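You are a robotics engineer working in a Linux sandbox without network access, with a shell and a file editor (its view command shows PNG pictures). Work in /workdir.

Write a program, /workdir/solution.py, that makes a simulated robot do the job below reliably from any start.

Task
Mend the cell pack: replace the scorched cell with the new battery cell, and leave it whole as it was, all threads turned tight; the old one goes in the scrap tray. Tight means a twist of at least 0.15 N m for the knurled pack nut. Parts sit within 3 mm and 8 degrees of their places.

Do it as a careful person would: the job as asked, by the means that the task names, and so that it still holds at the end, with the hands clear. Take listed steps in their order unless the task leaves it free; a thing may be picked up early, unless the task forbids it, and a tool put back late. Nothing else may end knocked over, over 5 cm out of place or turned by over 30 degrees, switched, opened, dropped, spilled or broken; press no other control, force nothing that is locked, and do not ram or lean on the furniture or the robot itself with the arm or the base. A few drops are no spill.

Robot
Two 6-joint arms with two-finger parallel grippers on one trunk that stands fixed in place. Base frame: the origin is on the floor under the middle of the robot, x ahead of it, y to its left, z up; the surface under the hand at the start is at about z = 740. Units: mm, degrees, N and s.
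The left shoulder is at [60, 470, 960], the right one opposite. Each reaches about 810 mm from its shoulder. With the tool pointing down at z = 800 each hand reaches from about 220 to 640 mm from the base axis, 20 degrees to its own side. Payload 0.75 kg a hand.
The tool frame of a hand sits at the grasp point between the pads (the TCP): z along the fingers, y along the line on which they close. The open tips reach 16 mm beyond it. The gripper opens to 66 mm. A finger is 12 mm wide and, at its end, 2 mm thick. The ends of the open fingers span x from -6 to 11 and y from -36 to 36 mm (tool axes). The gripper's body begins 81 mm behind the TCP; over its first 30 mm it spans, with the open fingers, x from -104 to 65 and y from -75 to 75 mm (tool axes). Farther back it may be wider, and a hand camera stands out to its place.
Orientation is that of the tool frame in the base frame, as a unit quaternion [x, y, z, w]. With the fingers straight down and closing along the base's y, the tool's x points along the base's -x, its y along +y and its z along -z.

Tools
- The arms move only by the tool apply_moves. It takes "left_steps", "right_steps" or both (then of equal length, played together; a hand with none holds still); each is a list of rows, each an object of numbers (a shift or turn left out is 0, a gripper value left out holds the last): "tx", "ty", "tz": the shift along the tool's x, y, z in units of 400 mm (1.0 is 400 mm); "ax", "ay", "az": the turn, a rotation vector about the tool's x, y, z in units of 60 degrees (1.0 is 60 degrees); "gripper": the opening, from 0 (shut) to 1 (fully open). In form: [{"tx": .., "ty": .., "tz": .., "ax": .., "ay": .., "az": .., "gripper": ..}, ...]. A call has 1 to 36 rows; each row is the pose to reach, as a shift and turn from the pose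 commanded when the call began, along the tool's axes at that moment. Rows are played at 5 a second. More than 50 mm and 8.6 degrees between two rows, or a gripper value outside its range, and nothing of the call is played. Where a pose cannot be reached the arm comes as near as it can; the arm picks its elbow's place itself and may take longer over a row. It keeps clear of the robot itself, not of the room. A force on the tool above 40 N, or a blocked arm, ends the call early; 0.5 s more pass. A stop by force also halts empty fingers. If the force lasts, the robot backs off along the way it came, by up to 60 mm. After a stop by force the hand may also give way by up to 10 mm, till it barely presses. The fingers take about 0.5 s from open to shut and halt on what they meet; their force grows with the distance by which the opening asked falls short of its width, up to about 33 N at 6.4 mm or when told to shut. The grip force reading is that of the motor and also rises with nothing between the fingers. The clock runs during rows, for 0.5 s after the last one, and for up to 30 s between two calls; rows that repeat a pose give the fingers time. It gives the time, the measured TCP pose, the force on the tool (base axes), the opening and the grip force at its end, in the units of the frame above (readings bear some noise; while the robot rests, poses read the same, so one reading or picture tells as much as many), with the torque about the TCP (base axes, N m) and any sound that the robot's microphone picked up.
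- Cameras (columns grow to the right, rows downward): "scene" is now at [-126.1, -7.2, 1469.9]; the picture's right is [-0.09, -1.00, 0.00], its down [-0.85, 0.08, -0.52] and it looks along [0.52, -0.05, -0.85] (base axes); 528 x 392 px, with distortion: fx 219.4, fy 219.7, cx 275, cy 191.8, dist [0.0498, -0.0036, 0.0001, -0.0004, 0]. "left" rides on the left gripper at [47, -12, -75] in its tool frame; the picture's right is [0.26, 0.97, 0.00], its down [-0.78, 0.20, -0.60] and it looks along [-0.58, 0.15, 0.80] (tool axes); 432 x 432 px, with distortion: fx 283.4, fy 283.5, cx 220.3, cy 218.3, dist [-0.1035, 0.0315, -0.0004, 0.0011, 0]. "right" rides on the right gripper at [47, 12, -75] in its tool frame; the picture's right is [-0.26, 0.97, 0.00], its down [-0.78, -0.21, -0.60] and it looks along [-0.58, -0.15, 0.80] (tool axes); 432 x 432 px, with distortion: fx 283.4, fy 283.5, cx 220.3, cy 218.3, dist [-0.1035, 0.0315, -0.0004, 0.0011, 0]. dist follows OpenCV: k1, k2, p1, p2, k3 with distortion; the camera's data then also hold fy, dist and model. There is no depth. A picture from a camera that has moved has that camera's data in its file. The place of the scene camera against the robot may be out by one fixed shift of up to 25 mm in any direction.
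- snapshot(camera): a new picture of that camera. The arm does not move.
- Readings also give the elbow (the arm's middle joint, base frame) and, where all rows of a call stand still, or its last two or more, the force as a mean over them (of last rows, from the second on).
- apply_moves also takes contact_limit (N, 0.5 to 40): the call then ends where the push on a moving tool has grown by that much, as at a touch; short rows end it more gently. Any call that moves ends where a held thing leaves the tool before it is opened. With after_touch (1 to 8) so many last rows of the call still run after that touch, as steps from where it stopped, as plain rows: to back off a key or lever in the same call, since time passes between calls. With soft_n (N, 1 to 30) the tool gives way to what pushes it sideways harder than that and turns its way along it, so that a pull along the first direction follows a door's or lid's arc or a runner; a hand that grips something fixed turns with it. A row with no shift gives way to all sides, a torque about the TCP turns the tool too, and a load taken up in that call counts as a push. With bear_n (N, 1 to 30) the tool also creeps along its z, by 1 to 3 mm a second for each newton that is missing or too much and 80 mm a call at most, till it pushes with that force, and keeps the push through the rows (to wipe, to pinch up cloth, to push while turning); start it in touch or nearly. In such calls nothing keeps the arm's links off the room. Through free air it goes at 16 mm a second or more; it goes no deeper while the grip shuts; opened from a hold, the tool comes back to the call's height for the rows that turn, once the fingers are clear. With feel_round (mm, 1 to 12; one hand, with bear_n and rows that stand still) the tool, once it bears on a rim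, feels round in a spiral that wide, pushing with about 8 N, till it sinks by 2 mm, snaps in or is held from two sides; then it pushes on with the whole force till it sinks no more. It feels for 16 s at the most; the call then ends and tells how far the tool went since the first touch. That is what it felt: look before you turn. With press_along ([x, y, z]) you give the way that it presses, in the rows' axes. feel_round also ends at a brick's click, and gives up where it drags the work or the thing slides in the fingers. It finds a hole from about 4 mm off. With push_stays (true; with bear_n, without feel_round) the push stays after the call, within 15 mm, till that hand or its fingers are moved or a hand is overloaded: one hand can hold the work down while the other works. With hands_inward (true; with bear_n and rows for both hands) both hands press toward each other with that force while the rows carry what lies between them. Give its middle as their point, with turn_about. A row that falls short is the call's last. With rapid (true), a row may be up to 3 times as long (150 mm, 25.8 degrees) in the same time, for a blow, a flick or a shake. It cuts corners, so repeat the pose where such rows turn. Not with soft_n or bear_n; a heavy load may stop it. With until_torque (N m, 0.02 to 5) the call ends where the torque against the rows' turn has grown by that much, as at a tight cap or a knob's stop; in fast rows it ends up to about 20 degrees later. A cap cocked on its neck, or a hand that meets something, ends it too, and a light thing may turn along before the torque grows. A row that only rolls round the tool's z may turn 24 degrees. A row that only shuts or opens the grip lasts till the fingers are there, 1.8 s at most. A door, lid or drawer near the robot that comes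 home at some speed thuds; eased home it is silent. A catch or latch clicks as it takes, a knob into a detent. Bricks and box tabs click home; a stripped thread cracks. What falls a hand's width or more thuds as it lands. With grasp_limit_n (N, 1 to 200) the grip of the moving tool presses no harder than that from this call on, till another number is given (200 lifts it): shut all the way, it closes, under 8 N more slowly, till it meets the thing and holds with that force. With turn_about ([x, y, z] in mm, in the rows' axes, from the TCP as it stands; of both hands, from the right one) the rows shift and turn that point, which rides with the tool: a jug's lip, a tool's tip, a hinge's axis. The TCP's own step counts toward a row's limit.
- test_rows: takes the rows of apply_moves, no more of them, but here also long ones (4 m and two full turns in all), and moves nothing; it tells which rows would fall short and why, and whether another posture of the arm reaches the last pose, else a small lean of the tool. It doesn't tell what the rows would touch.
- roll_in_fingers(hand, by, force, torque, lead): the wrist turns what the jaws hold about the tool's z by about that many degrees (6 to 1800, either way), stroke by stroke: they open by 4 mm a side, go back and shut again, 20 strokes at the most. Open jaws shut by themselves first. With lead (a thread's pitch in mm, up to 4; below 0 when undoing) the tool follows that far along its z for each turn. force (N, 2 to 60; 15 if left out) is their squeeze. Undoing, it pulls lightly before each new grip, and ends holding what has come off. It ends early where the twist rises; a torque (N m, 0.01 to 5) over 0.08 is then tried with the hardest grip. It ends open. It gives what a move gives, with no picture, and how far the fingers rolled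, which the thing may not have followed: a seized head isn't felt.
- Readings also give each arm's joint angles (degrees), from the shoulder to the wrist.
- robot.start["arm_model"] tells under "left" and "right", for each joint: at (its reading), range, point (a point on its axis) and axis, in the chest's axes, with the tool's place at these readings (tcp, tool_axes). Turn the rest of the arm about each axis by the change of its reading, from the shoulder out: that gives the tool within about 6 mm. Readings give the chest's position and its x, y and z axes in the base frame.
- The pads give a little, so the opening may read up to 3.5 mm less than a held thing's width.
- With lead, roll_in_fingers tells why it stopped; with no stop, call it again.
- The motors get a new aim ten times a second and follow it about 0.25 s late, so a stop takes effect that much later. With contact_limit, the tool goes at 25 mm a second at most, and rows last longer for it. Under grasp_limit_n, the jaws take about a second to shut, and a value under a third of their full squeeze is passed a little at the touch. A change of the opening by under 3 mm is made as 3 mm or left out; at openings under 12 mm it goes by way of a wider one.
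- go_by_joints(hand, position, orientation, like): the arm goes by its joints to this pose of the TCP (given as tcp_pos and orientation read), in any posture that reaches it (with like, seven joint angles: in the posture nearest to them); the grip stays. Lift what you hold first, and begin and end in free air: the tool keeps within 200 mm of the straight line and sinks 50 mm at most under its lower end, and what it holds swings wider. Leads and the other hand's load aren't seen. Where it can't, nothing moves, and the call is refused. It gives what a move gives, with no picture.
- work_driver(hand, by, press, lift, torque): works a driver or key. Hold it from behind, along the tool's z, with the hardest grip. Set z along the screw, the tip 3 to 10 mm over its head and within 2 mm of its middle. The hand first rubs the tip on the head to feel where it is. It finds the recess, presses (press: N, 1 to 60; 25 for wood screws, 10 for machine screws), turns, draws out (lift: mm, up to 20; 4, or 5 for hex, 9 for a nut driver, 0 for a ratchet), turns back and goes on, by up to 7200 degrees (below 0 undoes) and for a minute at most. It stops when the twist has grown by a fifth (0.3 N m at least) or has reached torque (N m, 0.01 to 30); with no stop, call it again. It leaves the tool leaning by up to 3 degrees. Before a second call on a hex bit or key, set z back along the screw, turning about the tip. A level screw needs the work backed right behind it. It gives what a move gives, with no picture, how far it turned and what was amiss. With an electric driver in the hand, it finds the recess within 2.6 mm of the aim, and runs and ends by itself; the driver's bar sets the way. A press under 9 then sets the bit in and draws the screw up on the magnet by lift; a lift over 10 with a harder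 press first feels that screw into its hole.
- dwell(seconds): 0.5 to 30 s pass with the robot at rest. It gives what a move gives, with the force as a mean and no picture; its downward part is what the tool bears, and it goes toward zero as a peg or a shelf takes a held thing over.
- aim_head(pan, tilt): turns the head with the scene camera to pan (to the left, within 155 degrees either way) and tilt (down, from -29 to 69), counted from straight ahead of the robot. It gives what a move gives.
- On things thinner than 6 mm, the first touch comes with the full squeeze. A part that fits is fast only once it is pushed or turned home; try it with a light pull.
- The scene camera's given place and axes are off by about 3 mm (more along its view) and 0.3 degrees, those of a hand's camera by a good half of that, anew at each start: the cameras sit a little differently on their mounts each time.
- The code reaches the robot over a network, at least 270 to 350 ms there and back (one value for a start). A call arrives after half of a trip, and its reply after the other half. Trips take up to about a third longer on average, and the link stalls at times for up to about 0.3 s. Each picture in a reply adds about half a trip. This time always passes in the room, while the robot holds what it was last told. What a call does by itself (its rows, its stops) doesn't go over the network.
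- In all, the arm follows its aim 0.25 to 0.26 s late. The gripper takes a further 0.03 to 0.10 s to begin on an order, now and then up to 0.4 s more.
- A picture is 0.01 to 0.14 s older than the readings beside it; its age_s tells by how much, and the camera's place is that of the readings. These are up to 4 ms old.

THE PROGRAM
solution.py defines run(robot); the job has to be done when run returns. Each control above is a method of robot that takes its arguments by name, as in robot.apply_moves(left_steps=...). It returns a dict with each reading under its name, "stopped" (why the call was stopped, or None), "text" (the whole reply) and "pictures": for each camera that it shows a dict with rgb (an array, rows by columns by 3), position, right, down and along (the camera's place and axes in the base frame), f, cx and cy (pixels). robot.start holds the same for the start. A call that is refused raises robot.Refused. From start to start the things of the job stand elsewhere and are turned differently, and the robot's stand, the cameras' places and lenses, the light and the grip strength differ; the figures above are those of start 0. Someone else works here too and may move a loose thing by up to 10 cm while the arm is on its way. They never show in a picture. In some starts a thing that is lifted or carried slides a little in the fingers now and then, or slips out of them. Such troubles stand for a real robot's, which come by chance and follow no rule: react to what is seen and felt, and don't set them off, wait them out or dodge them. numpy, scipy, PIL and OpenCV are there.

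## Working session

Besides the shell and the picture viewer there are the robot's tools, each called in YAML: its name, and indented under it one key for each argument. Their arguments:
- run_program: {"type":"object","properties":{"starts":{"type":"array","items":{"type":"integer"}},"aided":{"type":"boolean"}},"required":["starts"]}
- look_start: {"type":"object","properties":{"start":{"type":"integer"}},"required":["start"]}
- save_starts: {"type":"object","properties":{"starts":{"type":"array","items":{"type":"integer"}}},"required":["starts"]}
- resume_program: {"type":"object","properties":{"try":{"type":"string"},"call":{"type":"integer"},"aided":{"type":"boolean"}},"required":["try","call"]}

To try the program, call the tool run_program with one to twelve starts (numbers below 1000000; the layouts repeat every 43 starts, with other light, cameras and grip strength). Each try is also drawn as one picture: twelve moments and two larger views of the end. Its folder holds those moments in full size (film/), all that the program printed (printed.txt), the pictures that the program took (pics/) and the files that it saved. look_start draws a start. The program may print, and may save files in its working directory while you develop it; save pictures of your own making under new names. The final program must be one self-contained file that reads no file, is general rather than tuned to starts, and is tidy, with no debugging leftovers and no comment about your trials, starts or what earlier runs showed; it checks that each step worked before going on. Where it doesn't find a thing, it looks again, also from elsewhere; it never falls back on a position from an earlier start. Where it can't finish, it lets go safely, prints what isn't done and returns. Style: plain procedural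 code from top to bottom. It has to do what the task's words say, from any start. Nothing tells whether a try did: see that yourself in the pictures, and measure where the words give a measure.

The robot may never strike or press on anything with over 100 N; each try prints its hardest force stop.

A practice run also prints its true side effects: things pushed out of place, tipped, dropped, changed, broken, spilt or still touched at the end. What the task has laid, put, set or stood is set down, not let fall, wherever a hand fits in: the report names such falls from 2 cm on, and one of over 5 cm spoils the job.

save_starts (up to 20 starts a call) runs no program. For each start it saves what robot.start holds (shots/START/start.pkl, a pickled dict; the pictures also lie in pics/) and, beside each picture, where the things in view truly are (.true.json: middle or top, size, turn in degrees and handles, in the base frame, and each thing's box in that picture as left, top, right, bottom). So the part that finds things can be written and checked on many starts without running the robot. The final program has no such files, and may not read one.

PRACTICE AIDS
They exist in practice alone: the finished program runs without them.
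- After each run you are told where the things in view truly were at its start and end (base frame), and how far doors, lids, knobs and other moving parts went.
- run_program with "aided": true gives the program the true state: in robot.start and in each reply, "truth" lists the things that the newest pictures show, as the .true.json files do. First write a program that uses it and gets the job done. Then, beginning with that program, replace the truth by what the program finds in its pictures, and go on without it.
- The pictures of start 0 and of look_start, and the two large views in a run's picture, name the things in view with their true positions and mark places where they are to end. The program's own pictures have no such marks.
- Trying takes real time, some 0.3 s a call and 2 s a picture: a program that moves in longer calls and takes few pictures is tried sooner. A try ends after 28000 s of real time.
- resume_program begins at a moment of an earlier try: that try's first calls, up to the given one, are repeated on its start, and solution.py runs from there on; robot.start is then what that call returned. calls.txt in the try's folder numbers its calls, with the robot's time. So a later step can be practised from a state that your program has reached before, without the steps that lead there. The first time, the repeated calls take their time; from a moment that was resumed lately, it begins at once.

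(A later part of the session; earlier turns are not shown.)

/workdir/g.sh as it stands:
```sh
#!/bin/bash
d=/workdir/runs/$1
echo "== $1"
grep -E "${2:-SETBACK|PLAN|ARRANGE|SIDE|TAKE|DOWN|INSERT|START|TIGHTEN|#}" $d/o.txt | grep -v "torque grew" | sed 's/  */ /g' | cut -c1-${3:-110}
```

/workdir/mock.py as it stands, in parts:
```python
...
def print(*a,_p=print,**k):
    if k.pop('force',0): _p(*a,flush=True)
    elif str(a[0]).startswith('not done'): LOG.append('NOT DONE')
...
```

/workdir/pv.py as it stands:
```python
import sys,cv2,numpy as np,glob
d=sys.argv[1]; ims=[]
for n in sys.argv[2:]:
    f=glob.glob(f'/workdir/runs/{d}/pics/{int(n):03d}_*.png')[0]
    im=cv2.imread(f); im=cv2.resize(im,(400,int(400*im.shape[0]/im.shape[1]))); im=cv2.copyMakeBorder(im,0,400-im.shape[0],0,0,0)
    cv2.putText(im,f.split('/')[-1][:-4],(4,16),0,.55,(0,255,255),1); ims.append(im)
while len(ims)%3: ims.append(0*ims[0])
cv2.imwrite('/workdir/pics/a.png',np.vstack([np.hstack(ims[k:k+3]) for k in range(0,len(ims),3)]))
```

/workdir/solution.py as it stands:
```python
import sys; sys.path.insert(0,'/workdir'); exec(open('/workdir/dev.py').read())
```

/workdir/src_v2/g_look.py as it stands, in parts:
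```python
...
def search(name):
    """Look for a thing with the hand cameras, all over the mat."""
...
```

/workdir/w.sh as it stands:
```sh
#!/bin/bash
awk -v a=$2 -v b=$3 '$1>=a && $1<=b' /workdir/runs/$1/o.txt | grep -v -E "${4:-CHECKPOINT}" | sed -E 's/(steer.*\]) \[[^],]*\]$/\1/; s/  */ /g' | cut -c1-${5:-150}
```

run_program:
  starts: [121,126]
  aided: true

```text
start 121: the program ran to its end; ended at 930 s after 615 calls; force stops 0; side effects: none; picture: runs/065_start121/film.png
truly, at the start (base frame, mm): cell pack base middle [337.0, 99.0, 787.0], turned -112.0 degrees; battery cell middle [339.0, 83.0, 780.0], turned -112.0 degrees; battery cell middle [349.0, 108.0, 780.0], turned -112.0 degrees; battery cell middle [349.0, 195.0, 772.0], turned 17.0 degrees; cell pack top middle [337.0, 99.0, 817.0], turned -112.0 degrees; knurled pack nut middle [337.0, 99.0, 834.0], turned -112.0 degrees; scorched cell middle [322.0, 104.0, 780.0], turned -112.0 degrees; scrap top [502.0, -117.0, 744.0], turned -43.0 degrees; leaflet middle [503.0, 332.0, 873.0], turned -48.0 degrees; scrap tray middle [502.0, -117.0, 757.0], turned -43.0 degrees
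truly, at the end (base frame, mm): cell pack base middle [338.0, 104.0, 787.0], turned -112.0 degrees; battery cell middle [341.0, 89.0, 780.0], turned -113.0 degrees; battery cell middle [324.0, 110.0, 780.0], turned 82.0 degrees; cell pack top middle [338.0, 104.0, 817.0], turned -111.0 degrees; knurled pack nut middle [338.0, 104.0, 834.0], turned -82.0 degrees; scorched cell middle [484.0, -102.0, 776.0], turned -113.0 degrees; scrap top [502.0, -117.0, 744.0], turned -43.0 degrees; leaflet middle [503.0, 332.0, 873.0], turned -48.0 degrees; scrap tray middle [502.0, -117.0, 757.0], turned -43.0 degrees
the nut bears a twist of 0.32 N m
the pack is mended

start 126: the program ran to its end; ended at 1052 s after 693 calls; force stops 0; side effects: none; picture: runs/065_start126/film.png
truly, at the start (base frame, mm): cell pack base middle [406.0, -54.0, 787.0], turned -31.0 degrees; battery cell middle [422.0, -55.0, 780.0], turned -31.0 degrees; battery cell middle [399.0, -41.0, 780.0], turned -31.0 degrees; battery cell middle [327.0, -65.0, 772.0], turned 171.0 degrees; cell pack top middle [406.0, -54.0, 817.0], turned -31.0 degrees; knurled pack nut middle [406.0, -54.0, 834.0], turned -31.0 degrees; scorched cell middle [398.0, -68.0, 780.0], turned -31.0 degrees; scrap top [394.0, -211.0, 744.0], turned -121.0 degrees; scrap tray middle [394.0, -211.0, 757.0], turned -121.0 degrees; leaflet middle [603.0, -91.0, 873.0], turned -91.0 degrees
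truly, at the end (base frame, mm): cell pack base middle [411.0, -60.0, 787.0], turned -30.0 degrees; battery cell middle [427.0, -59.0, 780.0], turned -30.0 degrees; battery cell middle [403.0, -46.0, 780.0], turned -31.0 degrees; battery cell middle [403.0, -73.0, 780.0], turned 50.0 degrees; cell pack top middle [411.0, -60.0, 817.0], turned -28.0 degrees; knurled pack nut middle [411.0, -60.0, 834.0], turned -29.0 degrees; scorched cell middle [390.0, -211.0, 776.0], turned -25.0 degrees; scrap top [394.0, -211.0, 744.0], turned -121.0 degrees; scrap tray middle [394.0, -211.0, 757.0], turned -121.0 degrees
the scorched cell met something on its way down
the nut bears a twist of 0.33 N m
the pack is mended
```

```bash
cd /workdir; t=$(grep "SETBACK" runs/065_start126/o.txt | head -1 | awk '{print int($1)}'); ./w.sh 065_start126 $((t-16)) $((t+6)) CHECKPOINT 130; ./g.sh 065_start121 "PLAN|SIDE|TAKE|DOWN|#" 200; python3 - <<'E'
import re
for r in ('065_start121',):
    for l in open(f'/workdir/runs/{r}/o.txt'):
        m=re.search(r'\[(-?[\d.]+), (-?[\d.]+), (-?[\d.]+)\]',l)
        if m and sum(float(x)**2 for x in m.groups())**.5>13: print(l[:120].strip())
E
```

```text
418.5 steer right [-2.13 -0.31 4.59 0.12 -0.72 0.06] [5.0, 6.8, -4.2]
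419.8 steer right [-2.31 0.13 9. 0.01 -0.77 0.05] [0.3, 0.8, -4.7]
421.0 steer right [-0.05 -0.44 14.98 0.04 -0.36 0.03] [1.9, 2.7, -4.5]
422.3 steer right [ 0.05 -0.42 21.48 0.02 -0.11 0.01] [1.4, 1.0, -5.4]
423.6 steer right [ 0.67 0.31 27.3 -0.1 0.1 -0.36] [0.8, 1.9, -5.7]
424.9 steer right [ 0.16 0.28 33.5 -0.15 -0.06 -0.39] [1.3, 0.7, -4.8]
428.4 load old 0.88 75 [ 6.64 0.39 62.15] [-1.93 0.15]
428.4 pic 277
430.3 lower right 23.69 [0.5, 0.9, 2.3]
431.8 lower right 15.59 [0.6, 0.6, 2.5]
433.1 lower right 8.2 [1.4, 0.6, 4.8]
434.3 lower right 8.02 [-1.9, -1.3, 11.8]
434.3 SETBACK the scorched cell met something on its way down
437.3 steer right [-4.78 -1.65 0.29 0.49 -0.92 0.14] [2.8, 2.4, -4.2]
438.6 steer right [-4.01 -1.69 3.86 0.47 -0.66 -0.03] [2.4, 3.0, -4.7]
439.8 steer right [-1.74 -0.09 9.08 0.13 -0.06 -0.03] [1.5, 1.0, -4.7]
== 065_start121
56.8 PLAN 0.0 left 68.52 -53.43 106.57 []
66.2 SIDE [ 0.14 1.14 -0.56 0. 0. 0.03] [ 59. 30.8 112.2 -9.8 -22.4 8.4]
308.0 DOWN left nut [ 2.75 -0.65 0.03 -0.21 -1.2 0.58]
354.2 TAKE left top 54.3 [ 2.83 -0.97 6.37]
377.0 DOWN left top [ 1.76 -0.91 -0.52 0.12 -0.17 0.13]
404.1 TAKE left old 16.5 [ 1.52 -0.27 8.21]
425.5 DOWN left old [ 3.88 -1.65 -0.13 0.1 -0.58 0.19]
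447.8 TAKE left new 16.5 [2.4 0.38 8.04]
506.8 TAKE left top 54.3 [ 1.71 -0.05 7.18]
546.9 PLAN 0.0 left 430.44 -52.97 107.03 []
559.1 SIDE [ 0.91 0.04 -0.78 0. 0. -2.08] [ 57.4 31.2 110.9 -18.5 -22.2 14.9]
593.0 TAKE left nut 24.6 [ 0.84 -1.04 6.46]
879.5 TAKE left old 16.2 [ 4.57 -1.43 10.32]
905.5 DOWN left old [-1.02 1.49 0.95 0.25 0.29 0.36]
80.7 press [ 0.11 -0.23 -2.27 -0.07  0.64  0.19] [-5.1, -8.7, 8.7]
910.1 steer left [-2.73  2.14  1.1  -0.04  1.59 -0.28] [8.1, -10.6, -4.7] [-1.21 -2.96  0.45]
911.4 steer left [ 0.57 -0.58  6.91  0.39  2.46 -0.09] [10.2, -11.0, -5.3] [-1.23 -2.7   0.62]
912.6 steer left [ 0.95 -0.63 12.89  0.42  2.47 -0.08] [9.6, -11.6, -5.3] [-1.11 -2.58  0.62]
913.9 steer left [ 0.3   0.45 18.57  0.36  2.36 -0.12] [8.9, -10.2, -4.9] [-1.08 -2.48  0.56]
915.2 steer left [ 0.69 -0.12 25.13  0.56  2.57 -0.07] [9.1, -10.6, -5.1] [-1.   -2.23  0.6 ]
```

```bash
cd /workdir && python3 mock.py "range(1000,1160)" | tail -3 | cut -c1-200; python3 build.py && cp final.py solution.py && cp final.py final_066.py && grep -c "trace\|/workdir" solution.py; python3 -c "import ast;ast.parse(open('solution.py').read())"; diff final_063.py solution.py | grep '^[<>]' | cut -c1-130
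```

```text
1133 [398, -137] r:new r:top r:old r:new r:top r:nut (-1, 'leaflet', 1, 'right', ['go_home', 'travel', 'move']) []
1136 [322, 87] l:top r:new l:old <old@3 [398  28]> l:new l:top l:nut l:old (-3, 'tray', 1, 'right', ['persist', 'take_off_nut', 'hold_pack']) []
failed 0 of 160 takes 6.33125
lines 2078 False
unused {'run'}
unused in any_grasp {'_held', '_hand'}
0
<     """Of the poses that the hand can get to, the one with the most room and the least turn of the wrist."""
>     """Of the poses that the hand can get to, the one with the most room and the least turn of the wrist.
> 
>     The robot doesn't let a leaning hand come close to its deck.
>     """
<         if lowest(pose, boxes)[2:9].min() > 2 and reaches(hand, pose):
<             free = room([pose, pose @ shift(z=-25)], boxes, points)
<             worth = min(free, 30) - abs(wrap(facing_of(pose) - outward(hand, pose[:3, 3]))) / 40
<             worth -= abs(wrap(facing_of(pose) - facing_of(ARMS[hand]["aim"]))) / 30
<             if free > least and worth > most:
<                 best, most = pose, worth
>         if lowest(pose, boxes)[2:9].min() <= 2 or not reaches(hand, pose):
>             continue
>         if lean_of(pose) < 162 and room([pose @ shift(z=-back) for back in (0, 25, 50)], boxes, DECK) < 7:
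>             continue
>         free = room([pose, pose @ shift(z=-25)], boxes, points)
>         worth = min(free, 30) - abs(wrap(facing_of(pose) - outward(hand, pose[:3, 3]))) / 40
>         worth -= abs(wrap(facing_of(pose) - facing_of(ARMS[hand]["aim"]))) / 30
>         if free > least and worth > most:
>             best, most = pose, worth
<     A fallen cell may also be taken farther down than at its plus end.
>     A fallen cell may also be taken farther down than at its plus end. No grasp is tried more than twice.
>         grasps = [g for g in grasps if sum(norm(pose_error(g, tried)) < 12 for tried in STATE["tried"]) < 2]
>         STATE["tried"] = STATE["tried"] + [grasp] if hand else []
>             STATE["tried"] = []
<     """Stand the load at one of some places, and open the fingers once the ground bears it."""
<     arm = ARMS[hand]
>     """Stand the load at one of some places, and open the fingers once the ground bears it.
> 
>     A place that doesn't work out is shunned from then on.
>     """
>     arm, blocked = ARMS[hand], STATE["blocked"]
>         STATE["blocked"] = blocked + [place[:3, 3]]
<     if name != "pack" and ground_is(picture, ground, place[:3, 3], GRIPS[name]["width"] / 2 + 12) < 0.6:
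<         STATE["blocked"].append(place[:3, 3])
<         raise Setback(f"the place for {TITLES[name]} has changed")
>     bare = name == "pack" or ground_is(picture, ground, place[:3, 3], GRIPS[name]["width"] / 2 + 12) >= 0.6
>     require(bare, f"the place for {TITLES[name]} has changed")
>     STATE["blocked"] = blocked
<                   "shifted": np.zeros(6), "fallen": set()})
>                   "shifted": np.zeros(6), "fallen": set(), "tried": []})
< def persist(step, tries=7):
> def persist(step, tries=10):
```

run_program:
  starts: [135,136,139,140,142,143,144,145,150,151,169,180]

```text
start 135: the program ran to its end; ended at 906 s after 627 calls; force stops 0; side effects: none; picture: runs/066_start135/film.png
truly, at the start (base frame, mm): cell pack base middle [328.0, 24.0, 787.0], turned -79.0 degrees; battery cell middle [338.0, 12.0, 780.0], turned -79.0 degrees; battery cell middle [333.0, 39.0, 780.0], turned -79.0 degrees; battery cell middle [439.0, -45.0, 772.0], turned -79.0 degrees; cell pack top middle [328.0, 24.0, 817.0], turned -79.0 degrees; knurled pack nut middle [328.0, 24.0, 834.0], turned -79.0 degrees; scorched cell middle [313.0, 21.0, 780.0], turned -79.0 degrees; scrap top [296.0, -158.0, 744.0], turned -47.0 degrees; scrap tray middle [296.0, -158.0, 757.0], turned -47.0 degrees; leaflet middle [577.0, -45.0, 873.0], turned -94.0 degrees
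truly, at the end (base frame, mm): cell pack base middle [334.0, 21.0, 787.0], turned -79.0 degrees; battery cell middle [344.0, 9.0, 780.0], turned -81.0 degrees; battery cell middle [339.0, 36.0, 780.0], turned -81.0 degrees; battery cell middle [319.0, 18.0, 780.0], turned -156.0 degrees; cell pack top middle [334.0, 21.0, 817.0], turned -77.0 degrees; knurled pack nut middle [334.0, 21.0, 834.0], turned 58.0 degrees; scorched cell middle [294.0, -153.0, 776.0], turned -82.0 degrees; scrap top [296.0, -158.0, 744.0], turned -47.0 degrees; scrap tray middle [296.0, -158.0, 757.0], turned -47.0 degrees
the nut bears a twist of 0.32 N m
the pack is mended

start 136: the program ran to its end; ended at 1006 s after 675 calls; force stops 0; side effects: none; picture: runs/066_start136/film.png
truly, at the start (base frame, mm): cell pack base middle [357.0, 40.0, 787.0], turned -95.0 degrees; battery cell middle [364.0, 26.0, 780.0], turned -95.0 degrees; battery cell middle [366.0, 53.0, 780.0], turned -95.0 degrees; battery cell middle [447.0, 211.0, 772.0], turned -14.0 degrees; cell pack top middle [357.0, 40.0, 817.0], turned -95.0 degrees; knurled pack nut middle [357.0, 40.0, 834.0], turned -95.0 degrees; scorched cell middle [342.0, 41.0, 780.0], turned -95.0 degrees; scrap top [372.0, -216.0, 744.0], turned -89.0 degrees; scrap tray middle [372.0, -216.0, 757.0], turned -89.0 degrees; leaflet middle [617.0, -57.0, 873.0], turned -98.0 degrees
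truly, at the end (base frame, mm): cell pack base middle [362.0, 44.0, 787.0], turned -93.0 degrees; battery cell middle [369.0, 31.0, 780.0], turned -93.0 degrees; battery cell middle [370.0, 57.0, 780.0], turned -93.0 degrees; battery cell middle [347.0, 45.0, 780.0], turned 11.0 degrees; cell pack top middle [362.0, 44.0, 817.0], turned -92.0 degrees; knurled pack nut middle [362.0, 44.0, 834.0], turned 89.0 degrees; scorched cell middle [373.0, -210.0, 776.0], turned -118.0 degrees; scrap top [372.0, -216.0, 744.0], turned -89.0 degrees; scrap tray middle [372.0, -216.0, 757.0], turned -89.0 degrees
the nut bears a twist of 0.31 N m
the pack is mended

start 139: the program ran to its end; ended at 923 s after 605 calls; force stops 0; side effects: none; picture: runs/066_start139/film.png
truly, at the start (base frame, mm): cell pack base middle [461.0, -108.0, 787.0], turned -121.0 degrees; battery cell middle [460.0, -123.0, 780.0], turned -121.0 degrees; battery cell middle [376.0, -144.0, 772.0], turned 104.0 degrees; cell pack top middle [460.0, -108.0, 817.0], turned -121.0 degrees; knurled pack nut middle [461.0, -108.0, 834.0], turned -121.0 degrees; scorched cell middle [447.0, -100.0, 780.0], turned -121.0 degrees; scrap top [347.0, -280.0, 744.0], turned -87.0 degrees; scrap tray middle [347.0, -280.0, 757.0], turned -87.0 degrees; leaflet middle [671.0, -80.0, 873.0], turned -96.0 degrees
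truly, at the end (base frame, mm): cell pack base middle [463.0, -114.0, 787.0], turned -118.0 degrees; battery cell middle [464.0, -130.0, 780.0], turned -119.0 degrees; battery cell middle [476.0, -106.0, 780.0], turned -117.0 degrees; battery cell middle [449.0, -107.0, 780.0], turned 61.0 degrees; cell pack top middle [463.0, -114.0, 817.0], turned -117.0 degrees; knurled pack nut middle [463.0, -114.0, 834.0], turned 15.0 degrees; scorched cell middle [352.0, -274.0, 776.0], turned -99.0 degrees; scrap top [347.0, -280.0, 744.0], turned -87.0 degrees; scrap tray middle [347.0, -280.0, 757.0], turned -87.0 degrees
the nut bears a twist of 0.28 N m
the pack is mended

start 140: the program ran to its end; ended at 1092 s after 775 calls; force stops 0; side effects: none; picture: runs/066_start140/film.png
truly, at the start (base frame, mm): cell pack base middle [264.0, -3.0, 787.0], turned -57.0 degrees; battery cell middle [278.0, -10.0, 780.0], turned -57.0 degrees; battery cell middle [266.0, 67.0, 772.0], turned -51.0 degrees; cell pack top middle [264.0, -3.0, 817.0], turned -57.0 degrees; knurled pack nut middle [264.0, -3.0, 834.0], turned -57.0 degrees; scorched cell middle [251.0, -11.0, 780.0], turned -57.0 degrees; scrap top [353.0, -183.0, 744.0], turned -109.0 degrees; scrap tray middle [353.0, -183.0, 757.0], turned -109.0 degrees; leaflet middle [656.0, 42.0, 873.0], turned -82.0 degrees
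truly, at the end (base frame, mm): cell pack base middle [269.0, -3.0, 787.0], turned -59.0 degrees; battery cell middle [282.0, -11.0, 780.0], turned -61.0 degrees; battery cell middle [268.0, 12.0, 780.0], turned -60.0 degrees; battery cell middle [255.0, -11.0, 780.0], turned 88.0 degrees; cell pack top middle [269.0, -3.0, 817.0], turned -58.0 degrees; knurled pack nut middle [269.0, -3.0, 834.0], turned 154.0 degrees; scorched cell middle [349.0, -180.0, 776.0], turned -56.0 degrees; scrap top [353.0, -183.0, 744.0], turned -109.0 degrees; scrap tray middle [353.0, -183.0, 757.0], turned -109.0 degrees
the nut bears a twist of 0.30 N m
the pack is mended

start 142: the program ran to its end; ended at 1116 s after 771 calls; force stops 0; side effects: none; picture: runs/066_start142/film.png
truly, at the start (base frame, mm): cell pack base middle [409.0, -46.0, 787.0], turned -160.0 degrees; battery cell middle [399.0, -58.0, 780.0], turned -160.0 degrees; battery cell middle [440.0, 33.0, 772.0], turned 71.0 degrees; cell pack top middle [409.0, -46.0, 817.0], turned -160.0 degrees; knurled pack nut middle [409.0, -46.0, 834.0], turned -160.0 degrees; scorched cell middle [404.0, -31.0, 780.0], turned -160.0 degrees; scrap top [398.0, -252.0, 744.0], turned -111.0 degrees; leaflet middle [645.0, -64.0, 873.0], turned -98.0 degrees; scrap tray middle [398.0, -252.0, 757.0], turned -111.0 degrees
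truly, at the end (base frame, mm): cell pack base middle [410.0, -47.0, 787.0], turned -166.0 degrees; battery cell middle [399.0, -58.0, 780.0], turned -162.0 degrees; battery cell middle [425.0, -51.0, 780.0], turned -166.0 degrees; battery cell middle [406.0, -32.0, 780.0], turned 54.0 degrees; cell pack top middle [409.0, -47.0, 817.0], turned -164.0 degrees; knurled pack nut middle [410.0, -47.0, 834.0], turned -47.0 degrees; scorched cell middle [394.0, -247.0, 776.0], turned -158.0 degrees; scrap top [398.0, -252.0, 744.0], turned -111.0 degrees; scrap tray middle [398.0, -252.0, 757.0], turned -111.0 degrees
the nut bears a twist of 0.28 N m
the pack is mended

start 143: the program ran to its end; ended at 1001 s after 670 calls; force stops 0; side effects: none; picture: runs/066_start143/film.png
truly, at the start (base frame, mm): cell pack base middle [291.0, -24.0, 787.0], turned -59.0 degrees; battery cell middle [291.0, -8.0, 780.0], turned -59.0 degrees; battery cell middle [362.0, 164.0, 772.0], turned -72.0 degrees; cell pack top middle [291.0, -24.0, 817.0], turned -59.0 degrees; knurled pack nut middle [291.0, -24.0, 834.0], turned -59.0 degrees; scorched cell middle [277.0, -32.0, 780.0], turned -59.0 degrees; scrap top [477.0, 45.0, 744.0], turned -42.0 degrees; scrap tray middle [477.0, 45.0, 757.0], turned -42.0 degrees; leaflet middle [694.0, 53.0, 873.0], turned -86.0 degrees
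truly, at the end (base frame, mm): cell pack base middle [293.0, -22.0, 787.0], turned -58.0 degrees; battery cell middle [292.0, -6.0, 780.0], turned -57.0 degrees; battery cell middle [280.0, -30.0, 780.0], turned -85.0 degrees; cell pack top middle [293.0, -22.0, 817.0], turned -57.0 degrees; knurled pack nut middle [293.0, -22.0, 834.0], turned 44.0 degrees; scorched cell middle [479.0, 41.0, 776.0], turned -37.0 degrees; scrap top [477.0, 45.0, 744.0], turned -42.0 degrees
the nut bears a twist of 0.29 N m
the pack is mended

start 144: the program ran to its end; ended at 932 s after 653 calls; force stops 1, the hardest at 40 N; side effects: none; picture: runs/066_start144/film.png
truly, at the start (base frame, mm): cell pack base middle [436.0, -118.0, 787.0], turned -132.0 degrees; battery cell middle [314.0, -110.0, 772.0], turned -17.0 degrees; cell pack top middle [436.0, -118.0, 817.0], turned -132.0 degrees; knurled pack nut middle [436.0, -118.0, 834.0], turned -132.0 degrees; scorched cell middle [424.0, -107.0, 780.0], turned -132.0 degrees; scrap top [317.0, -301.0, 744.0], turned -89.0 degrees; scrap tray middle [317.0, -301.0, 757.0], turned -89.0 degrees; leaflet middle [674.0, 22.0, 873.0], turned -110.0 degrees
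truly, at the end (base frame, mm): cell pack base middle [439.0, -122.0, 787.0], turned -133.0 degrees; battery cell middle [436.0, -138.0, 780.0], turned -135.0 degrees; battery cell middle [454.0, -118.0, 780.0], turned -132.0 degrees; battery cell middle [427.0, -112.0, 780.0], turned -45.0 degrees; cell pack top middle [439.0, -122.0, 817.0], turned -131.0 degrees; knurled pack nut middle [439.0, -122.0, 834.0], turned 50.0 degrees; scorched cell middle [318.0, -288.0, 776.0], turned -131.0 degrees; scrap top [317.0, -301.0, 744.0], turned -89.0 degrees; scrap tray middle [317.0, -301.0, 757.0], turned -89.0 degrees
the nut bears a twist of 0.36 N m
the pack is mended

start 145: the program ran to its end; ended at 971 s after 632 calls; force stops 0; side effects: none; picture: runs/066_start145/film.png
truly, at the start (base frame, mm): cell pack base middle [430.0, 77.0, 787.0], turned -148.0 degrees; battery cell middle [423.0, 63.0, 780.0], turned -148.0 degrees; battery cell middle [321.0, -26.0, 772.0], turned 135.0 degrees; cell pack top middle [430.0, 77.0, 817.0], turned -148.0 degrees; knurled pack nut middle [430.0, 77.0, 834.0], turned -148.0 degrees; scorched cell middle [422.0, 90.0, 780.0], turned -148.0 degrees; scrap top [382.0, -226.0, 744.0], turned -75.0 degrees; scrap tray middle [382.0, -226.0, 757.0], turned -75.0 degrees; leaflet middle [615.0, -85.0, 873.0], turned -89.0 degrees
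truly, at the end (base frame, mm): cell pack base middle [436.0, 85.0, 787.0], turned -145.0 degrees; battery cell middle [429.0, 70.0, 780.0], turned -145.0 degrees; battery cell middle [451.0, 86.0, 780.0], turned -147.0 degrees; battery cell middle [427.0, 97.0, 780.0], turned 143.0 degrees; cell pack top middle [436.0, 85.0, 817.0], turned -144.0 degrees; knurled pack nut middle [436.0, 85.0, 834.0], turned 6.0 degrees; scorched cell middle [379.0, -218.0, 776.0], turned -149.0 degrees; scrap top [383.0, -226.0, 744.0], turned -75.0 degrees; scrap tray middle [383.0, -226.0, 757.0], turned -75.0 degrees
the nut bears a twist of 0.30 N m
the pack is mended

start 150: the program ran to its end; ended at 958 s after 614 calls; force stops 0; side effects: none; picture: runs/066_start150/film.png
truly, at the start (base frame, mm): cell pack base middle [324.0, -82.0, 787.0], turned -48.0 degrees; battery cell middle [339.0, -87.0, 780.0], turned -48.0 degrees; battery cell middle [321.0, -67.0, 780.0], turned -48.0 degrees; battery cell middle [407.0, -109.0, 772.0], turned -131.0 degrees; cell pack top middle [324.0, -82.0, 817.0], turned -48.0 degrees; knurled pack nut middle [324.0, -82.0, 834.0], turned -48.0 degrees; scorched cell middle [313.0, -92.0, 780.0], turned -48.0 degrees; scrap top [293.0, -248.0, 744.0], turned -110.0 degrees; leaflet middle [644.0, 14.0, 873.0], turned -74.0 degrees; scrap tray middle [293.0, -248.0, 757.0], turned -110.0 degrees
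truly, at the end (base frame, mm): cell pack base middle [325.0, -89.0, 787.0], turned -46.0 degrees; battery cell middle [340.0, -93.0, 780.0], turned -49.0 degrees; battery cell middle [321.0, -74.0, 780.0], turned -46.0 degrees; battery cell middle [314.0, -100.0, 780.0], turned -90.0 degrees; cell pack top middle [325.0, -89.0, 817.0], turned -45.0 degrees; knurled pack nut middle [325.0, -89.0, 834.0], turned 136.0 degrees; scorched cell middle [297.0, -242.0, 776.0], turned -40.0 degrees; scrap top [293.0, -248.0, 744.0], turned -110.0 degrees; scrap tray middle [293.0, -248.0, 757.0], turned -110.0 degrees
the nut bears a twist of 0.27 N m
the pack is mended

start 151: the program ran to its end; ended at 1058 s after 709 calls; force stops 0; side effects: none; picture: runs/066_start151/film.png
truly, at the start (base frame, mm): cell pack base middle [438.0, 67.0, 787.0], turned -37.0 degrees; battery cell middle [454.0, 65.0, 780.0], turned -37.0 degrees; battery cell middle [432.0, 81.0, 780.0], turned -37.0 degrees; battery cell middle [368.0, 66.0, 772.0], turned -169.0 degrees; cell pack top middle [438.0, 67.0, 817.0], turned -37.0 degrees; knurled pack nut middle [438.0, 67.0, 834.0], turned -37.0 degrees; scorched cell middle [429.0, 54.0, 780.0], turned -37.0 degrees; scrap top [422.0, -91.0, 744.0], turned 176.0 degrees; scrap tray middle [422.0, -91.0, 757.0], turned 176.0 degrees; leaflet middle [634.0, -57.0, 873.0], turned -86.0 degrees
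truly, at the end (base frame, mm): cell pack base middle [441.0, 53.0, 787.0], turned -35.0 degrees; battery cell middle [434.0, 67.0, 780.0], turned -34.0 degrees; battery cell middle [432.0, 40.0, 780.0], turned 80.0 degrees; cell pack top middle [441.0, 53.0, 817.0], turned -34.0 degrees; knurled pack nut middle [441.0, 53.0, 834.0], turned 146.0 degrees; scorched cell middle [414.0, -92.0, 776.0], turned -58.0 degrees; scrap top [422.0, -91.0, 744.0], turned 176.0 degrees; scrap tray middle [422.0, -91.0, 757.0], turned 176.0 degrees
the nut bears a twist of 0.33 N m
the pack is mended

start 169: the program ran to its end; ended at 860 s after 577 calls; force stops 0; side effects: none; picture: runs/066_start169/film.png
truly, at the start (base frame, mm): cell pack base middle [406.0, -54.0, 787.0], turned -31.0 degrees; battery cell middle [399.0, -41.0, 780.0], turned -31.0 degrees; battery cell middle [327.0, -65.0, 772.0], turned 171.0 degrees; cell pack top middle [406.0, -54.0, 817.0], turned -31.0 degrees; knurled pack nut middle [406.0, -54.0, 834.0], turned -31.0 degrees; scorched cell middle [398.0, -68.0, 780.0], turned -31.0 degrees; scrap top [394.0, -211.0, 744.0], turned -121.0 degrees; scrap tray middle [394.0, -211.0, 757.0], turned -121.0 degrees; leaflet middle [603.0, -91.0, 873.0], turned -91.0 degrees
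truly, at the end (base frame, mm): cell pack base middle [408.0, -60.0, 787.0], turned -32.0 degrees; battery cell middle [423.0, -60.0, 780.0], turned -32.0 degrees; battery cell middle [400.0, -46.0, 780.0], turned -31.0 degrees; battery cell middle [400.0, -73.0, 780.0], turned 49.0 degrees; cell pack top middle [408.0, -60.0, 817.0], turned -30.0 degrees; knurled pack nut middle [408.0, -60.0, 834.0], turned 151.0 degrees; scorched cell middle [398.0, -205.0, 776.0], turned -31.0 degrees; scrap top [394.0, -211.0, 744.0], turned -121.0 degrees; scrap tray middle [394.0, -211.0, 757.0], turned -121.0 degrees
the nut bears a twist of 0.28 N m
the pack is mended

start 180: the program ran to its end; ended at 1010 s after 667 calls; force stops 0; side effects: none; picture: runs/066_start180/film.png
truly, at the start (base frame, mm): cell pack base middle [381.0, 106.0, 787.0], turned -77.0 degrees; battery cell middle [392.0, 95.0, 780.0], turned -77.0 degrees; battery cell middle [386.0, 121.0, 780.0], turned -77.0 degrees; battery cell middle [200.0, 62.0, 772.0], turned 28.0 degrees; cell pack top middle [381.0, 106.0, 817.0], turned -77.0 degrees; knurled pack nut middle [381.0, 106.0, 834.0], turned -77.0 degrees; scorched cell middle [366.0, 103.0, 780.0], turned -77.0 degrees; scrap top [362.0, -93.0, 744.0], turned 124.0 degrees; scrap tray middle [362.0, -93.0, 757.0], turned 124.0 degrees; leaflet middle [633.0, -36.0, 873.0], turned -86.0 degrees
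truly, at the end (base frame, mm): cell pack base middle [394.0, 124.0, 787.0], turned -76.0 degrees; battery cell middle [398.0, 139.0, 780.0], turned -80.0 degrees; battery cell middle [379.0, 120.0, 780.0], turned 44.0 degrees; cell pack top middle [394.0, 124.0, 817.0], turned -75.0 degrees; knurled pack nut middle [394.0, 124.0, 834.0], turned -19.0 degrees; scorched cell middle [318.0, -67.0, 776.0], turned 73.0 degrees; scrap top [362.0, -93.0, 744.0], turned 124.0 degrees; scrap tray middle [362.0, -93.0, 757.0], turned 124.0 degrees
the scorched cell is beside the tray
the nut bears a twist of 0.30 N m
the pack is mended
```

```bash
cd /workdir; grep -rh "stops so far" runs/*/printed.txt runs/*/o.txt 2>/dev/null | cut -c1-200 | sort | uniq -c | head -5; awk '{d=$2-p; p=$2; if($4=="snapshot") printf "\n%d@%d S ", $1,$2; else if ($4=="apply_moves") printf "%.1f ", d; else printf "J%.1f ", d}' runs/066_start144/calls.txt | awk 'NF>2' | cut -c1-200; ls runs/066_start180/pics | grep png | awk '{printf "%s ", substr($1,1,5)}'
```

```text
      1 569.7   # 36 apply_moves stopped in row 2 (left hand): the force on the tool passed its limit at 46 N (the readings are from after the stop); the commanded pose is now the measured one ['stops so far:
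      1 570.9   # 37 apply_moves None ['stops so far: 1, the hardest at 46 N']
      1 572.0   # 38 apply_moves None ['stops so far: 1, the hardest at 46 N']
      1 573.0   # 39 apply_moves None ['stops so far: 1, the hardest at 46 N']
      1 574.1   # 40 apply_moves None ['stops so far: 1, the hardest at 46 N']
3@4 S 5.3 
5@10 S 3.9 1.2 
8@15 S 5.3 1.2 1.1 
12@23 S 3.5 1.0 
15@28 S 1.8 
17@30 S 1.8 3.6 2.5 
21@38 S 6.0 1.0 
24@46 S 4.6 
26@51 S 2.7 
28@54 S 1.8 2.6 
32@59 S 2.3 J2.2 J2.2 1.4 
37@67 S 1.9 1.2 1.0 1.1 1.3 1.2 1.0 1.0 1.0 1.0 1.6 1.0 1.0 4.7 1.0 
53@89 S 1.5 1.2 1.0 1.0 1.0 1.1 1.1 1.0 1.4 1.4 1.3 1.0 1.0 1.4 1.0 
69@106 S 1.9 3.0 1.4 2.2 
74@115 S 1.3 1.1 1.0 1.0 1.0 1.0 1.0 1.1 1.0 1.0 1.8 3.0 1.6 2.3 
89@135 S 1.4 1.0 1.0 1.6 3.0 1.4 2.2 
97@147 S 1.3 1.0 1.1 1.6 3.0 1.6 2.2 
105@159 S 1.9 3.0 1.6 2.2 
110@168 S 2.0 3.1 1.6 2.2 
115@177 S 1.3 1.1 1.6 3.0 1.4 2.2 
122@188 S 1.9 3.1 1.6 2.3 
127@197 S 1.4 1.6 3.0 1.6 1.0 1.2 1.6 2.3 
136@211 S 2.0 3.0 1.6 1.2 1.6 2.2 
143@223 S 1.4 1.0 1.0 1.1 1.6 3.0 1.6 1.2 1.6 2.3 
154@239 S 1.3 1.0 1.0 1.1 1.0 1.6 3.0 1.6 1.0 1.2 1.6 2.3 
167@257 S 2.0 3.0 1.6 1.2 1.6 2.2 
174@269 S 1.4 1.0 1.6 3.1 1.7 1.0 1.0 1.6 1.0 1.2 2.1 2.2 
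187@288 S 1.7 1.4 1.0 1.0 1.0 1.0 1.1 1.6 1.2 1.2 1.3 1.2 1.2 1.0 
202@305 S 2.0 2.4 1.7 1.0 1.2 1.0 1.2 J2.2 J2.2 2.7 1.2 
214@324 S 1.6 1.3 1.0 1.4 1.2 1.2 1.1 1.0 1.6 1.6 1.2 1.2 1.2 1.2 1.3 1.2 1.0 1.3 4.4 2.0 
235@354 S 1.6 1.5 1.2 1.0 1.0 1.6 1.6 1.3 1.2 1.2 1.2 1.2 1.2 1.1 
250@372 S 1.8 4.2 
253@378 S 3.3 1.0 
256@383 S 1.5 1.2 1.4 1.2 1.0 1.1 1.0 1.6 1.6 1.2 1.4 1.4 1.2 1.2 1.2 1.3 1.4 1.8 3.0 1.6 
277@411 S 1.4 1.1 1.4 1.2 1.0 1.0 1.0 1.6 1.6 1.2 1.2 1.3 1.2 1.0 
292@429 S 2.4 
294@432 S 1.2 1.1 1.0 1.4 1.2 1.2 1.0 1.1 1.0 1.7 1.6 1.2 1.2 1.4 1.6 
310@451 S 1.9 1.4 1.4 
314@456 S 1.5 1.0 1.0 1.1 1.2 1.1 1.0 1.0 1.0 1.0 1.0 1.6 1.2 1.3 1.2 1.2 1.4 1.4 1.4 
334@479 S 1.8 1.2 1.4 
338@483 S 1.5 1.2 1.0 1.0 1.1 1.0 1.0 1.0 1.0 1.6 1.3 1.2 1.2 1.2 1.2 1.5 1.4 1.5 
357@506 S 1.7 1.4 1.4 
361@510 S 1.5 1.0 1.2 1.0 1.0 1.0 1.0 1.1 1.0 1.0 1.7 1.3 1.2 1.2 1.2 1.4 1.5 1.4 
380@532 S 1.7 1.4 1.4 
384@537 S 1.5 1.0 1.2 1.2 1.2 1.0 1.0 1.1 1.0 1.0 1.0 1.0 1.0 1.0 1.0 1.1 1.6 1.6 1.2 1.2 1.2 1.2 1.2 1.3 1.0 1.2 3.0 
412@570 S 4.5 1.5 
415@577 S 1.4 1.2 1.6 1.2 1.0 1.1 1.0 1.0 1.0 1.6 1.6 1.2 1.2 2.3 4.4 1.0 
432@601 S 1.7 1.2 
435@604 S 1.3 1.0 1.3 1.0 1.0 1.0 1.0 1.0 1.0 1.0 1.0 1.0 1.0 1.1 1.0 1.0 1.4 1.6 1.2 1.2 1.3 1.2 1.2 1.2 1.1 
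461@632 S 1.8 2.6 1.4 J2.2 J2.2 1.5 
468@644 S 1.9 1.2 1.0 1.2 1.2 1.2 1.6 1.0 1.0 2.8 1.6 
480@660 S 1.4 1.2 1.0 1.4 1.2 1.0 1.1 1.0 1.6 1.6 1.3 1.4 2.4 2.1 
495@680 S 1.6 1.0 1.3 1.0 1.0 1.0 1.0 1.0 3.8 1.7 1.1 1.0 1.2 1.6 2.2 
511@702 S 1.4 1.0 1.1 1.0 1.1 1.0 1.0 1.6 3.6 1.6 2.3 
523@719 S 1.3 1.0 1.0 1.1 1.0 1.0 1.0 1.0 1.0 1.1 1.6 3.6 1.6 2.3 
538@739 S 1.4 1.0 1.0 1.6 3.6 1.7 2.2 
546@752 S 1.3 1.7 3.6 1.6 2.2 
552@763 S 1.4 1.0 1.0 1.0 1.6 3.6 1.7 2.2 
561@776 S 1.3 2.0 3.7 1.6 2.3 
567@788 S 1.9 3.6 1.6 2.3 
572@797 S 1.9 3.7 1.6 2.2 
577@807 S 2.0 3.8 2.0 2.2 
582@817 S 1.3 1.6 3.6 1.6 2.2 
588@828 S 2.0 3.6 1.6 2.2 
593@838 S 1.9 3.6 1.6 2.3 
598@847 S 1.3 1.0 1.6 4.4 1.6 2.3 
605@860 S 1.4 1.0 1.0 1.0 1.0 1.2 1.0 1.7 5.4 1.5 2.0 
617@878 S 1.9 1.6 1.6 1.6 1.6 1.6 1.6 1.7 1.6 1.6 1.2 
629@896 S 1.3 1.0 1.6 1.6 1.6 1.6 1.7 1.6 1.6 1.2 1.2 1.2 1.2 1.2 1.3 2.6 J1.0 1.6 1.1 1.0 1.0 1.4 J2.2 J2.2 
000_l 000_r 000_s 003_s 005_l 009_l 013_l 015_l 021_r 024_r 029_r 032_r 036_r 040_s 041_s 044_l 062_l 086_l 095_r 112_l 122_l 130_l 139_l 148_l 154_l 165_l 171_l 179_l 187_l 193_l 200_l 208_l 215_l 224_l 232_l 240_l 251_l 264_l 279_l 292_l 312_l 327_l 330_l 333_l 354_l 373_l 384_s 387_l 390_l 412_l 416_l 447_l 451_l 465_l 469_l 498_l 505_r 519_l 538_l 560_l 571_l 576_l 581_l 596_l 601_l 606_l 611_l 619_l 624_l 629_l 634_l 640_l 646_l 655_l 660_l 668_l 673_l 678_l 690_l 714_l 
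```

View /workdir/runs/066_start180/film.png

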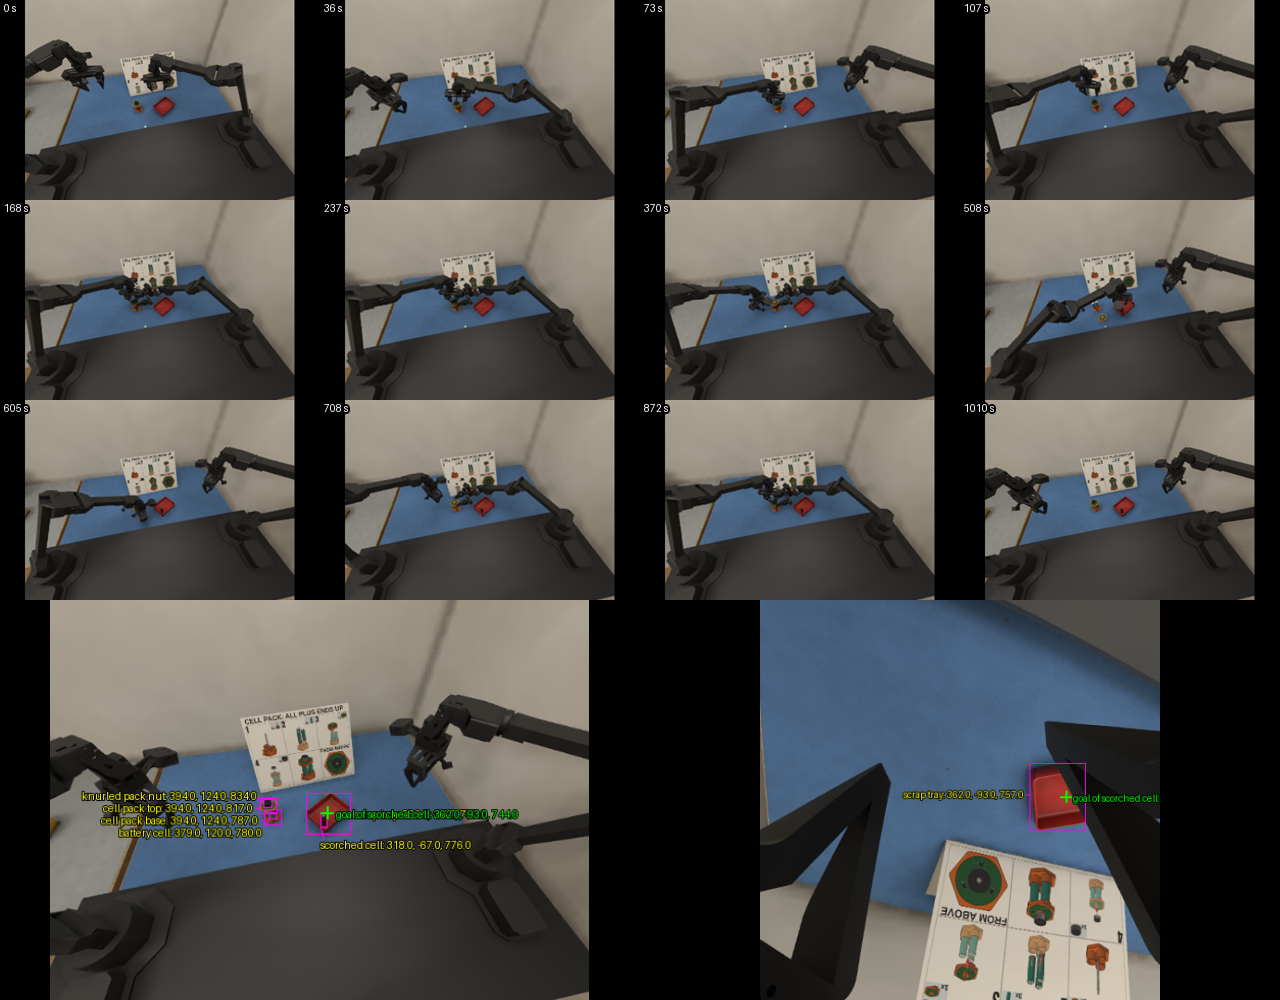

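```bash
cd /workdir && python3 pv.py 066_start180 354 373 714 && cp pics/a.png pics/b.png; ls runs/066_start144/pics | grep png | awk '{printf "%s ", substr($1,1,3)}'; N=$(ls runs/066_start144/pics | grep png | awk '{n=substr($1,1,3)+0; if(n>335 && n<455) printf "%d ", n}'); echo; echo $N; python3 pv.py 066_start144 $N; python3 -c "
import cv2,numpy as np
cv2.imwrite('/workdir/pics/c.png',np.vstack([cv2.imread('/workdir/pics/b.png'),cv2.imread('/workdir/pics/a.png')]))"
```

```text
000 000 000 003 006 010 015 019 021 027 031 034 036 040 041 047 067 086 092 110 119 129 135 141 149 155 165 173 185 199 207 222 238 251 273 289 293 296 318 334 336 353 357 378 382 402 406 426 430 459 463 480 483 510 518 530 546 562 575 590 599 605 614 621 626 631 636 642 648 653 660 673 685 
336 353 357 378 382 402 406 426 430
```

View /workdir/pics/c.png

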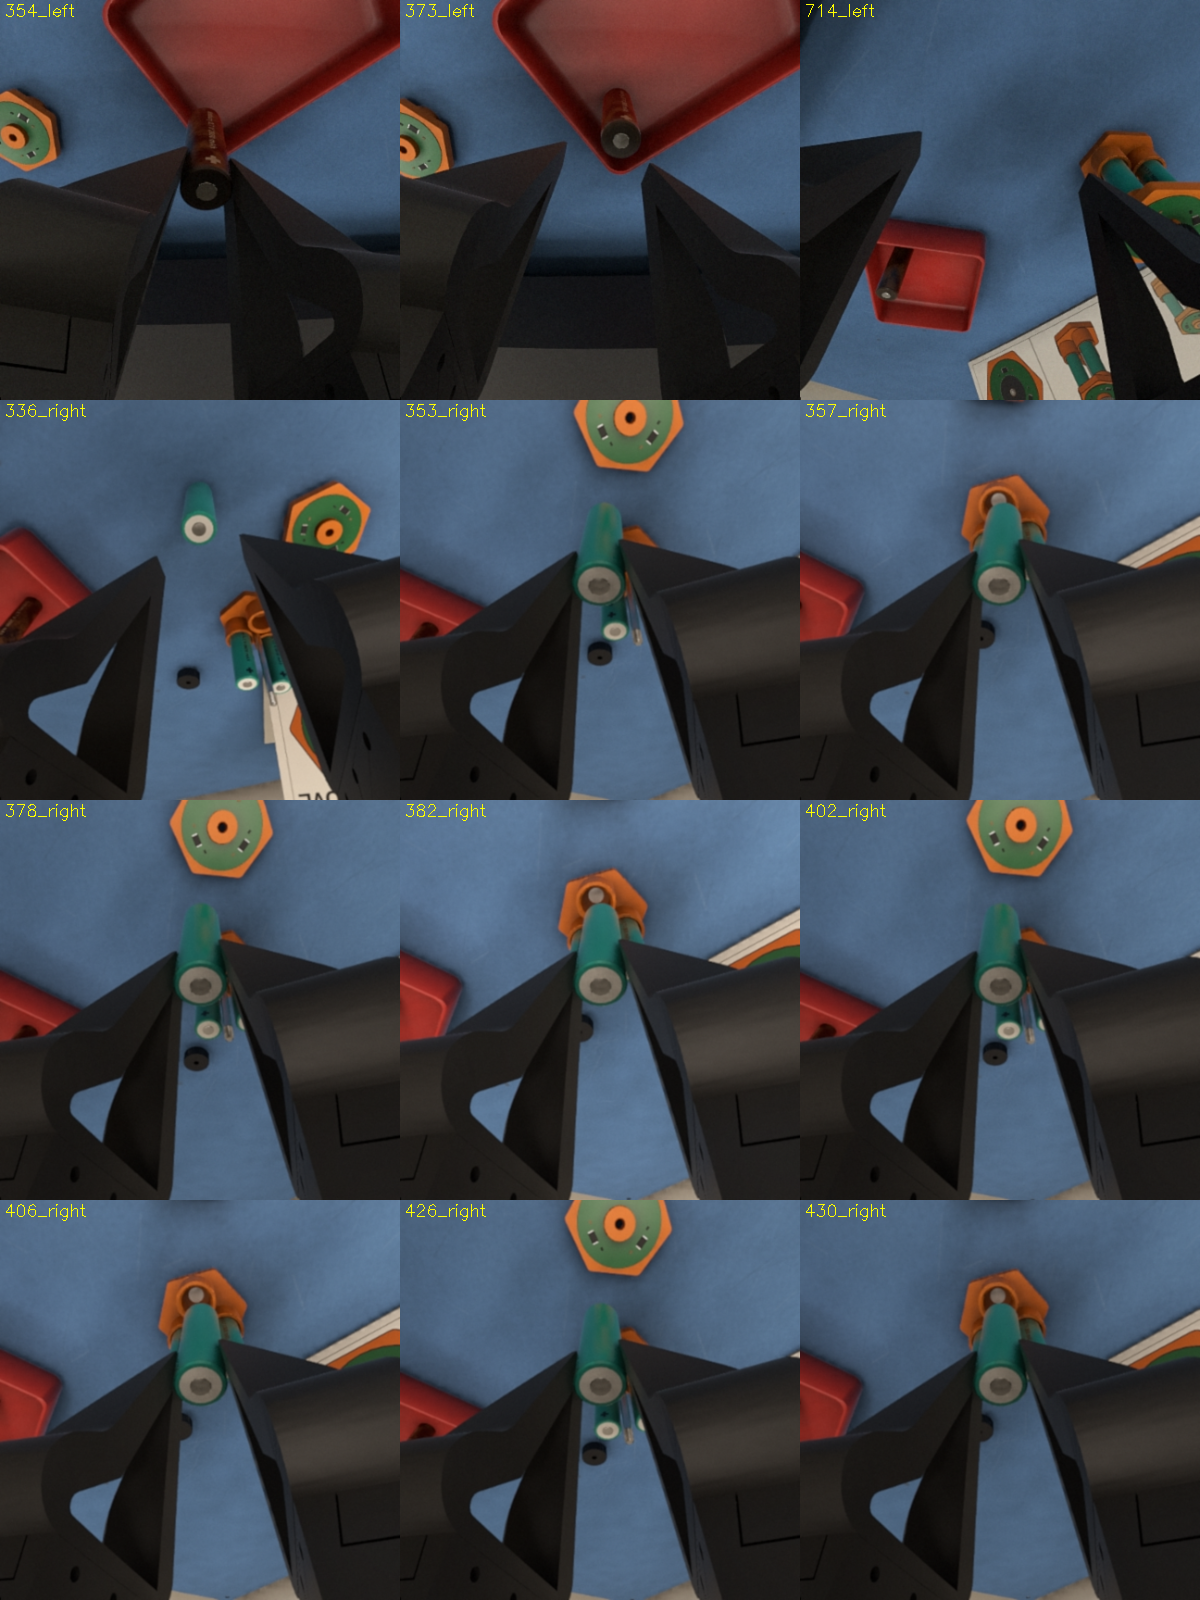

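```bash
cd /workdir && for r in runs/066_start*; do echo -n "${r#runs/} : "; awk '{d=$2-p; p=$2; if($4=="apply_moves" && d>3.2 && $2>650) printf "%.1f ", d}' $r/calls.txt | awk '{for(i=NF-7;i<=NF;i++) printf "%s ", $i; print ""}'; done; cat > solution.py <<'E'
def run(robot):
    print([l for l in robot.start["text"].split("\n") if "stop" in l or l.startswith("time")], robot.start["stopped"])
E
```

```text
066_start135 : 3.2 3.2 3.2 3.2 3.3 3.2 5.7 3.7 
066_start136 : 3.2 3.3 3.3 4.4 6.1 4.6 3.6 4.8 
066_start139 : 3.6 3.7 3.8 3.7 3.7 3.7 3.7 6.0 
066_start140 : 066_start142 : 066_start143 : 066_start144 : 3.6 3.7 3.8 3.6 3.6 3.6 4.4 5.4 
066_start145 : 3.3 3.2 3.6 5.5 4.8 4.7 3.3 3.9 
066_start150 : 4.5 4.1 3.3 3.3 3.2 3.3 4.3 5.5 
066_start151 : 3.5 3.5 3.5 3.5 3.5 3.5 5.4 4.4 
066_start169 : 3.3 3.3 3.2 3.3 3.2 3.6 5.2 6.0 
066_start180 : awk: cmd. line:1: (FILENAME=- FNR=1) fatal: attempt to access field -4
awk: cmd. line:1: (FILENAME=- FNR=1) fatal: attempt to access field -2
awk: cmd. line:1: (FILENAME=- FNR=1) fatal: attempt to access field -2
awk: cmd. line:1: (FILENAME=- FNR=1) fatal: attempt to access field -1
```

resume_program:
  try: "066_start144"
  call: 412
  aided: true

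```text
start 144: the program ran to its end; ended at 571 s after 0 calls; force stops 1, the hardest at 40 N; side effects: none; picture: runs/067_start144/film.png
truly, at the start (base frame, mm): cell pack base middle [436.0, -118.0, 787.0], turned -132.0 degrees; battery cell middle [314.0, -110.0, 772.0], turned -17.0 degrees; cell pack top middle [436.0, -118.0, 817.0], turned -132.0 degrees; knurled pack nut middle [436.0, -118.0, 834.0], turned -132.0 degrees; scorched cell middle [424.0, -107.0, 780.0], turned -132.0 degrees; scrap top [317.0, -301.0, 744.0], turned -89.0 degrees; scrap tray middle [317.0, -301.0, 757.0], turned -89.0 degrees; leaflet middle [674.0, 22.0, 873.0], turned -110.0 degrees
truly, at the end (base frame, mm): cell pack base middle [436.0, -121.0, 787.0], turned -131.0 degrees; battery cell middle [433.0, -136.0, 780.0], turned -131.0 degrees; battery cell middle [451.0, -116.0, 780.0], turned -131.0 degrees; battery cell middle [425.0, -111.0, 780.0], turned -43.0 degrees; cell pack top middle [376.0, -40.0, 750.0], turned 90.0 degrees; knurled pack nut middle [476.0, -218.0, 747.0], turned -41.0 degrees; scorched cell middle [318.0, -288.0, 776.0], turned -131.0 degrees; scrap top [317.0, -301.0, 744.0], turned -89.0 degrees; scrap tray middle [317.0, -301.0, 757.0], turned -89.0 degrees; leaflet middle [674.0, 22.0, 873.0], turned -110.0 degrees
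[] None
```

```bash
cd /workdir && cp solution.py probe.py; cp final_066.py solution.py
```

```text
(no output)
```

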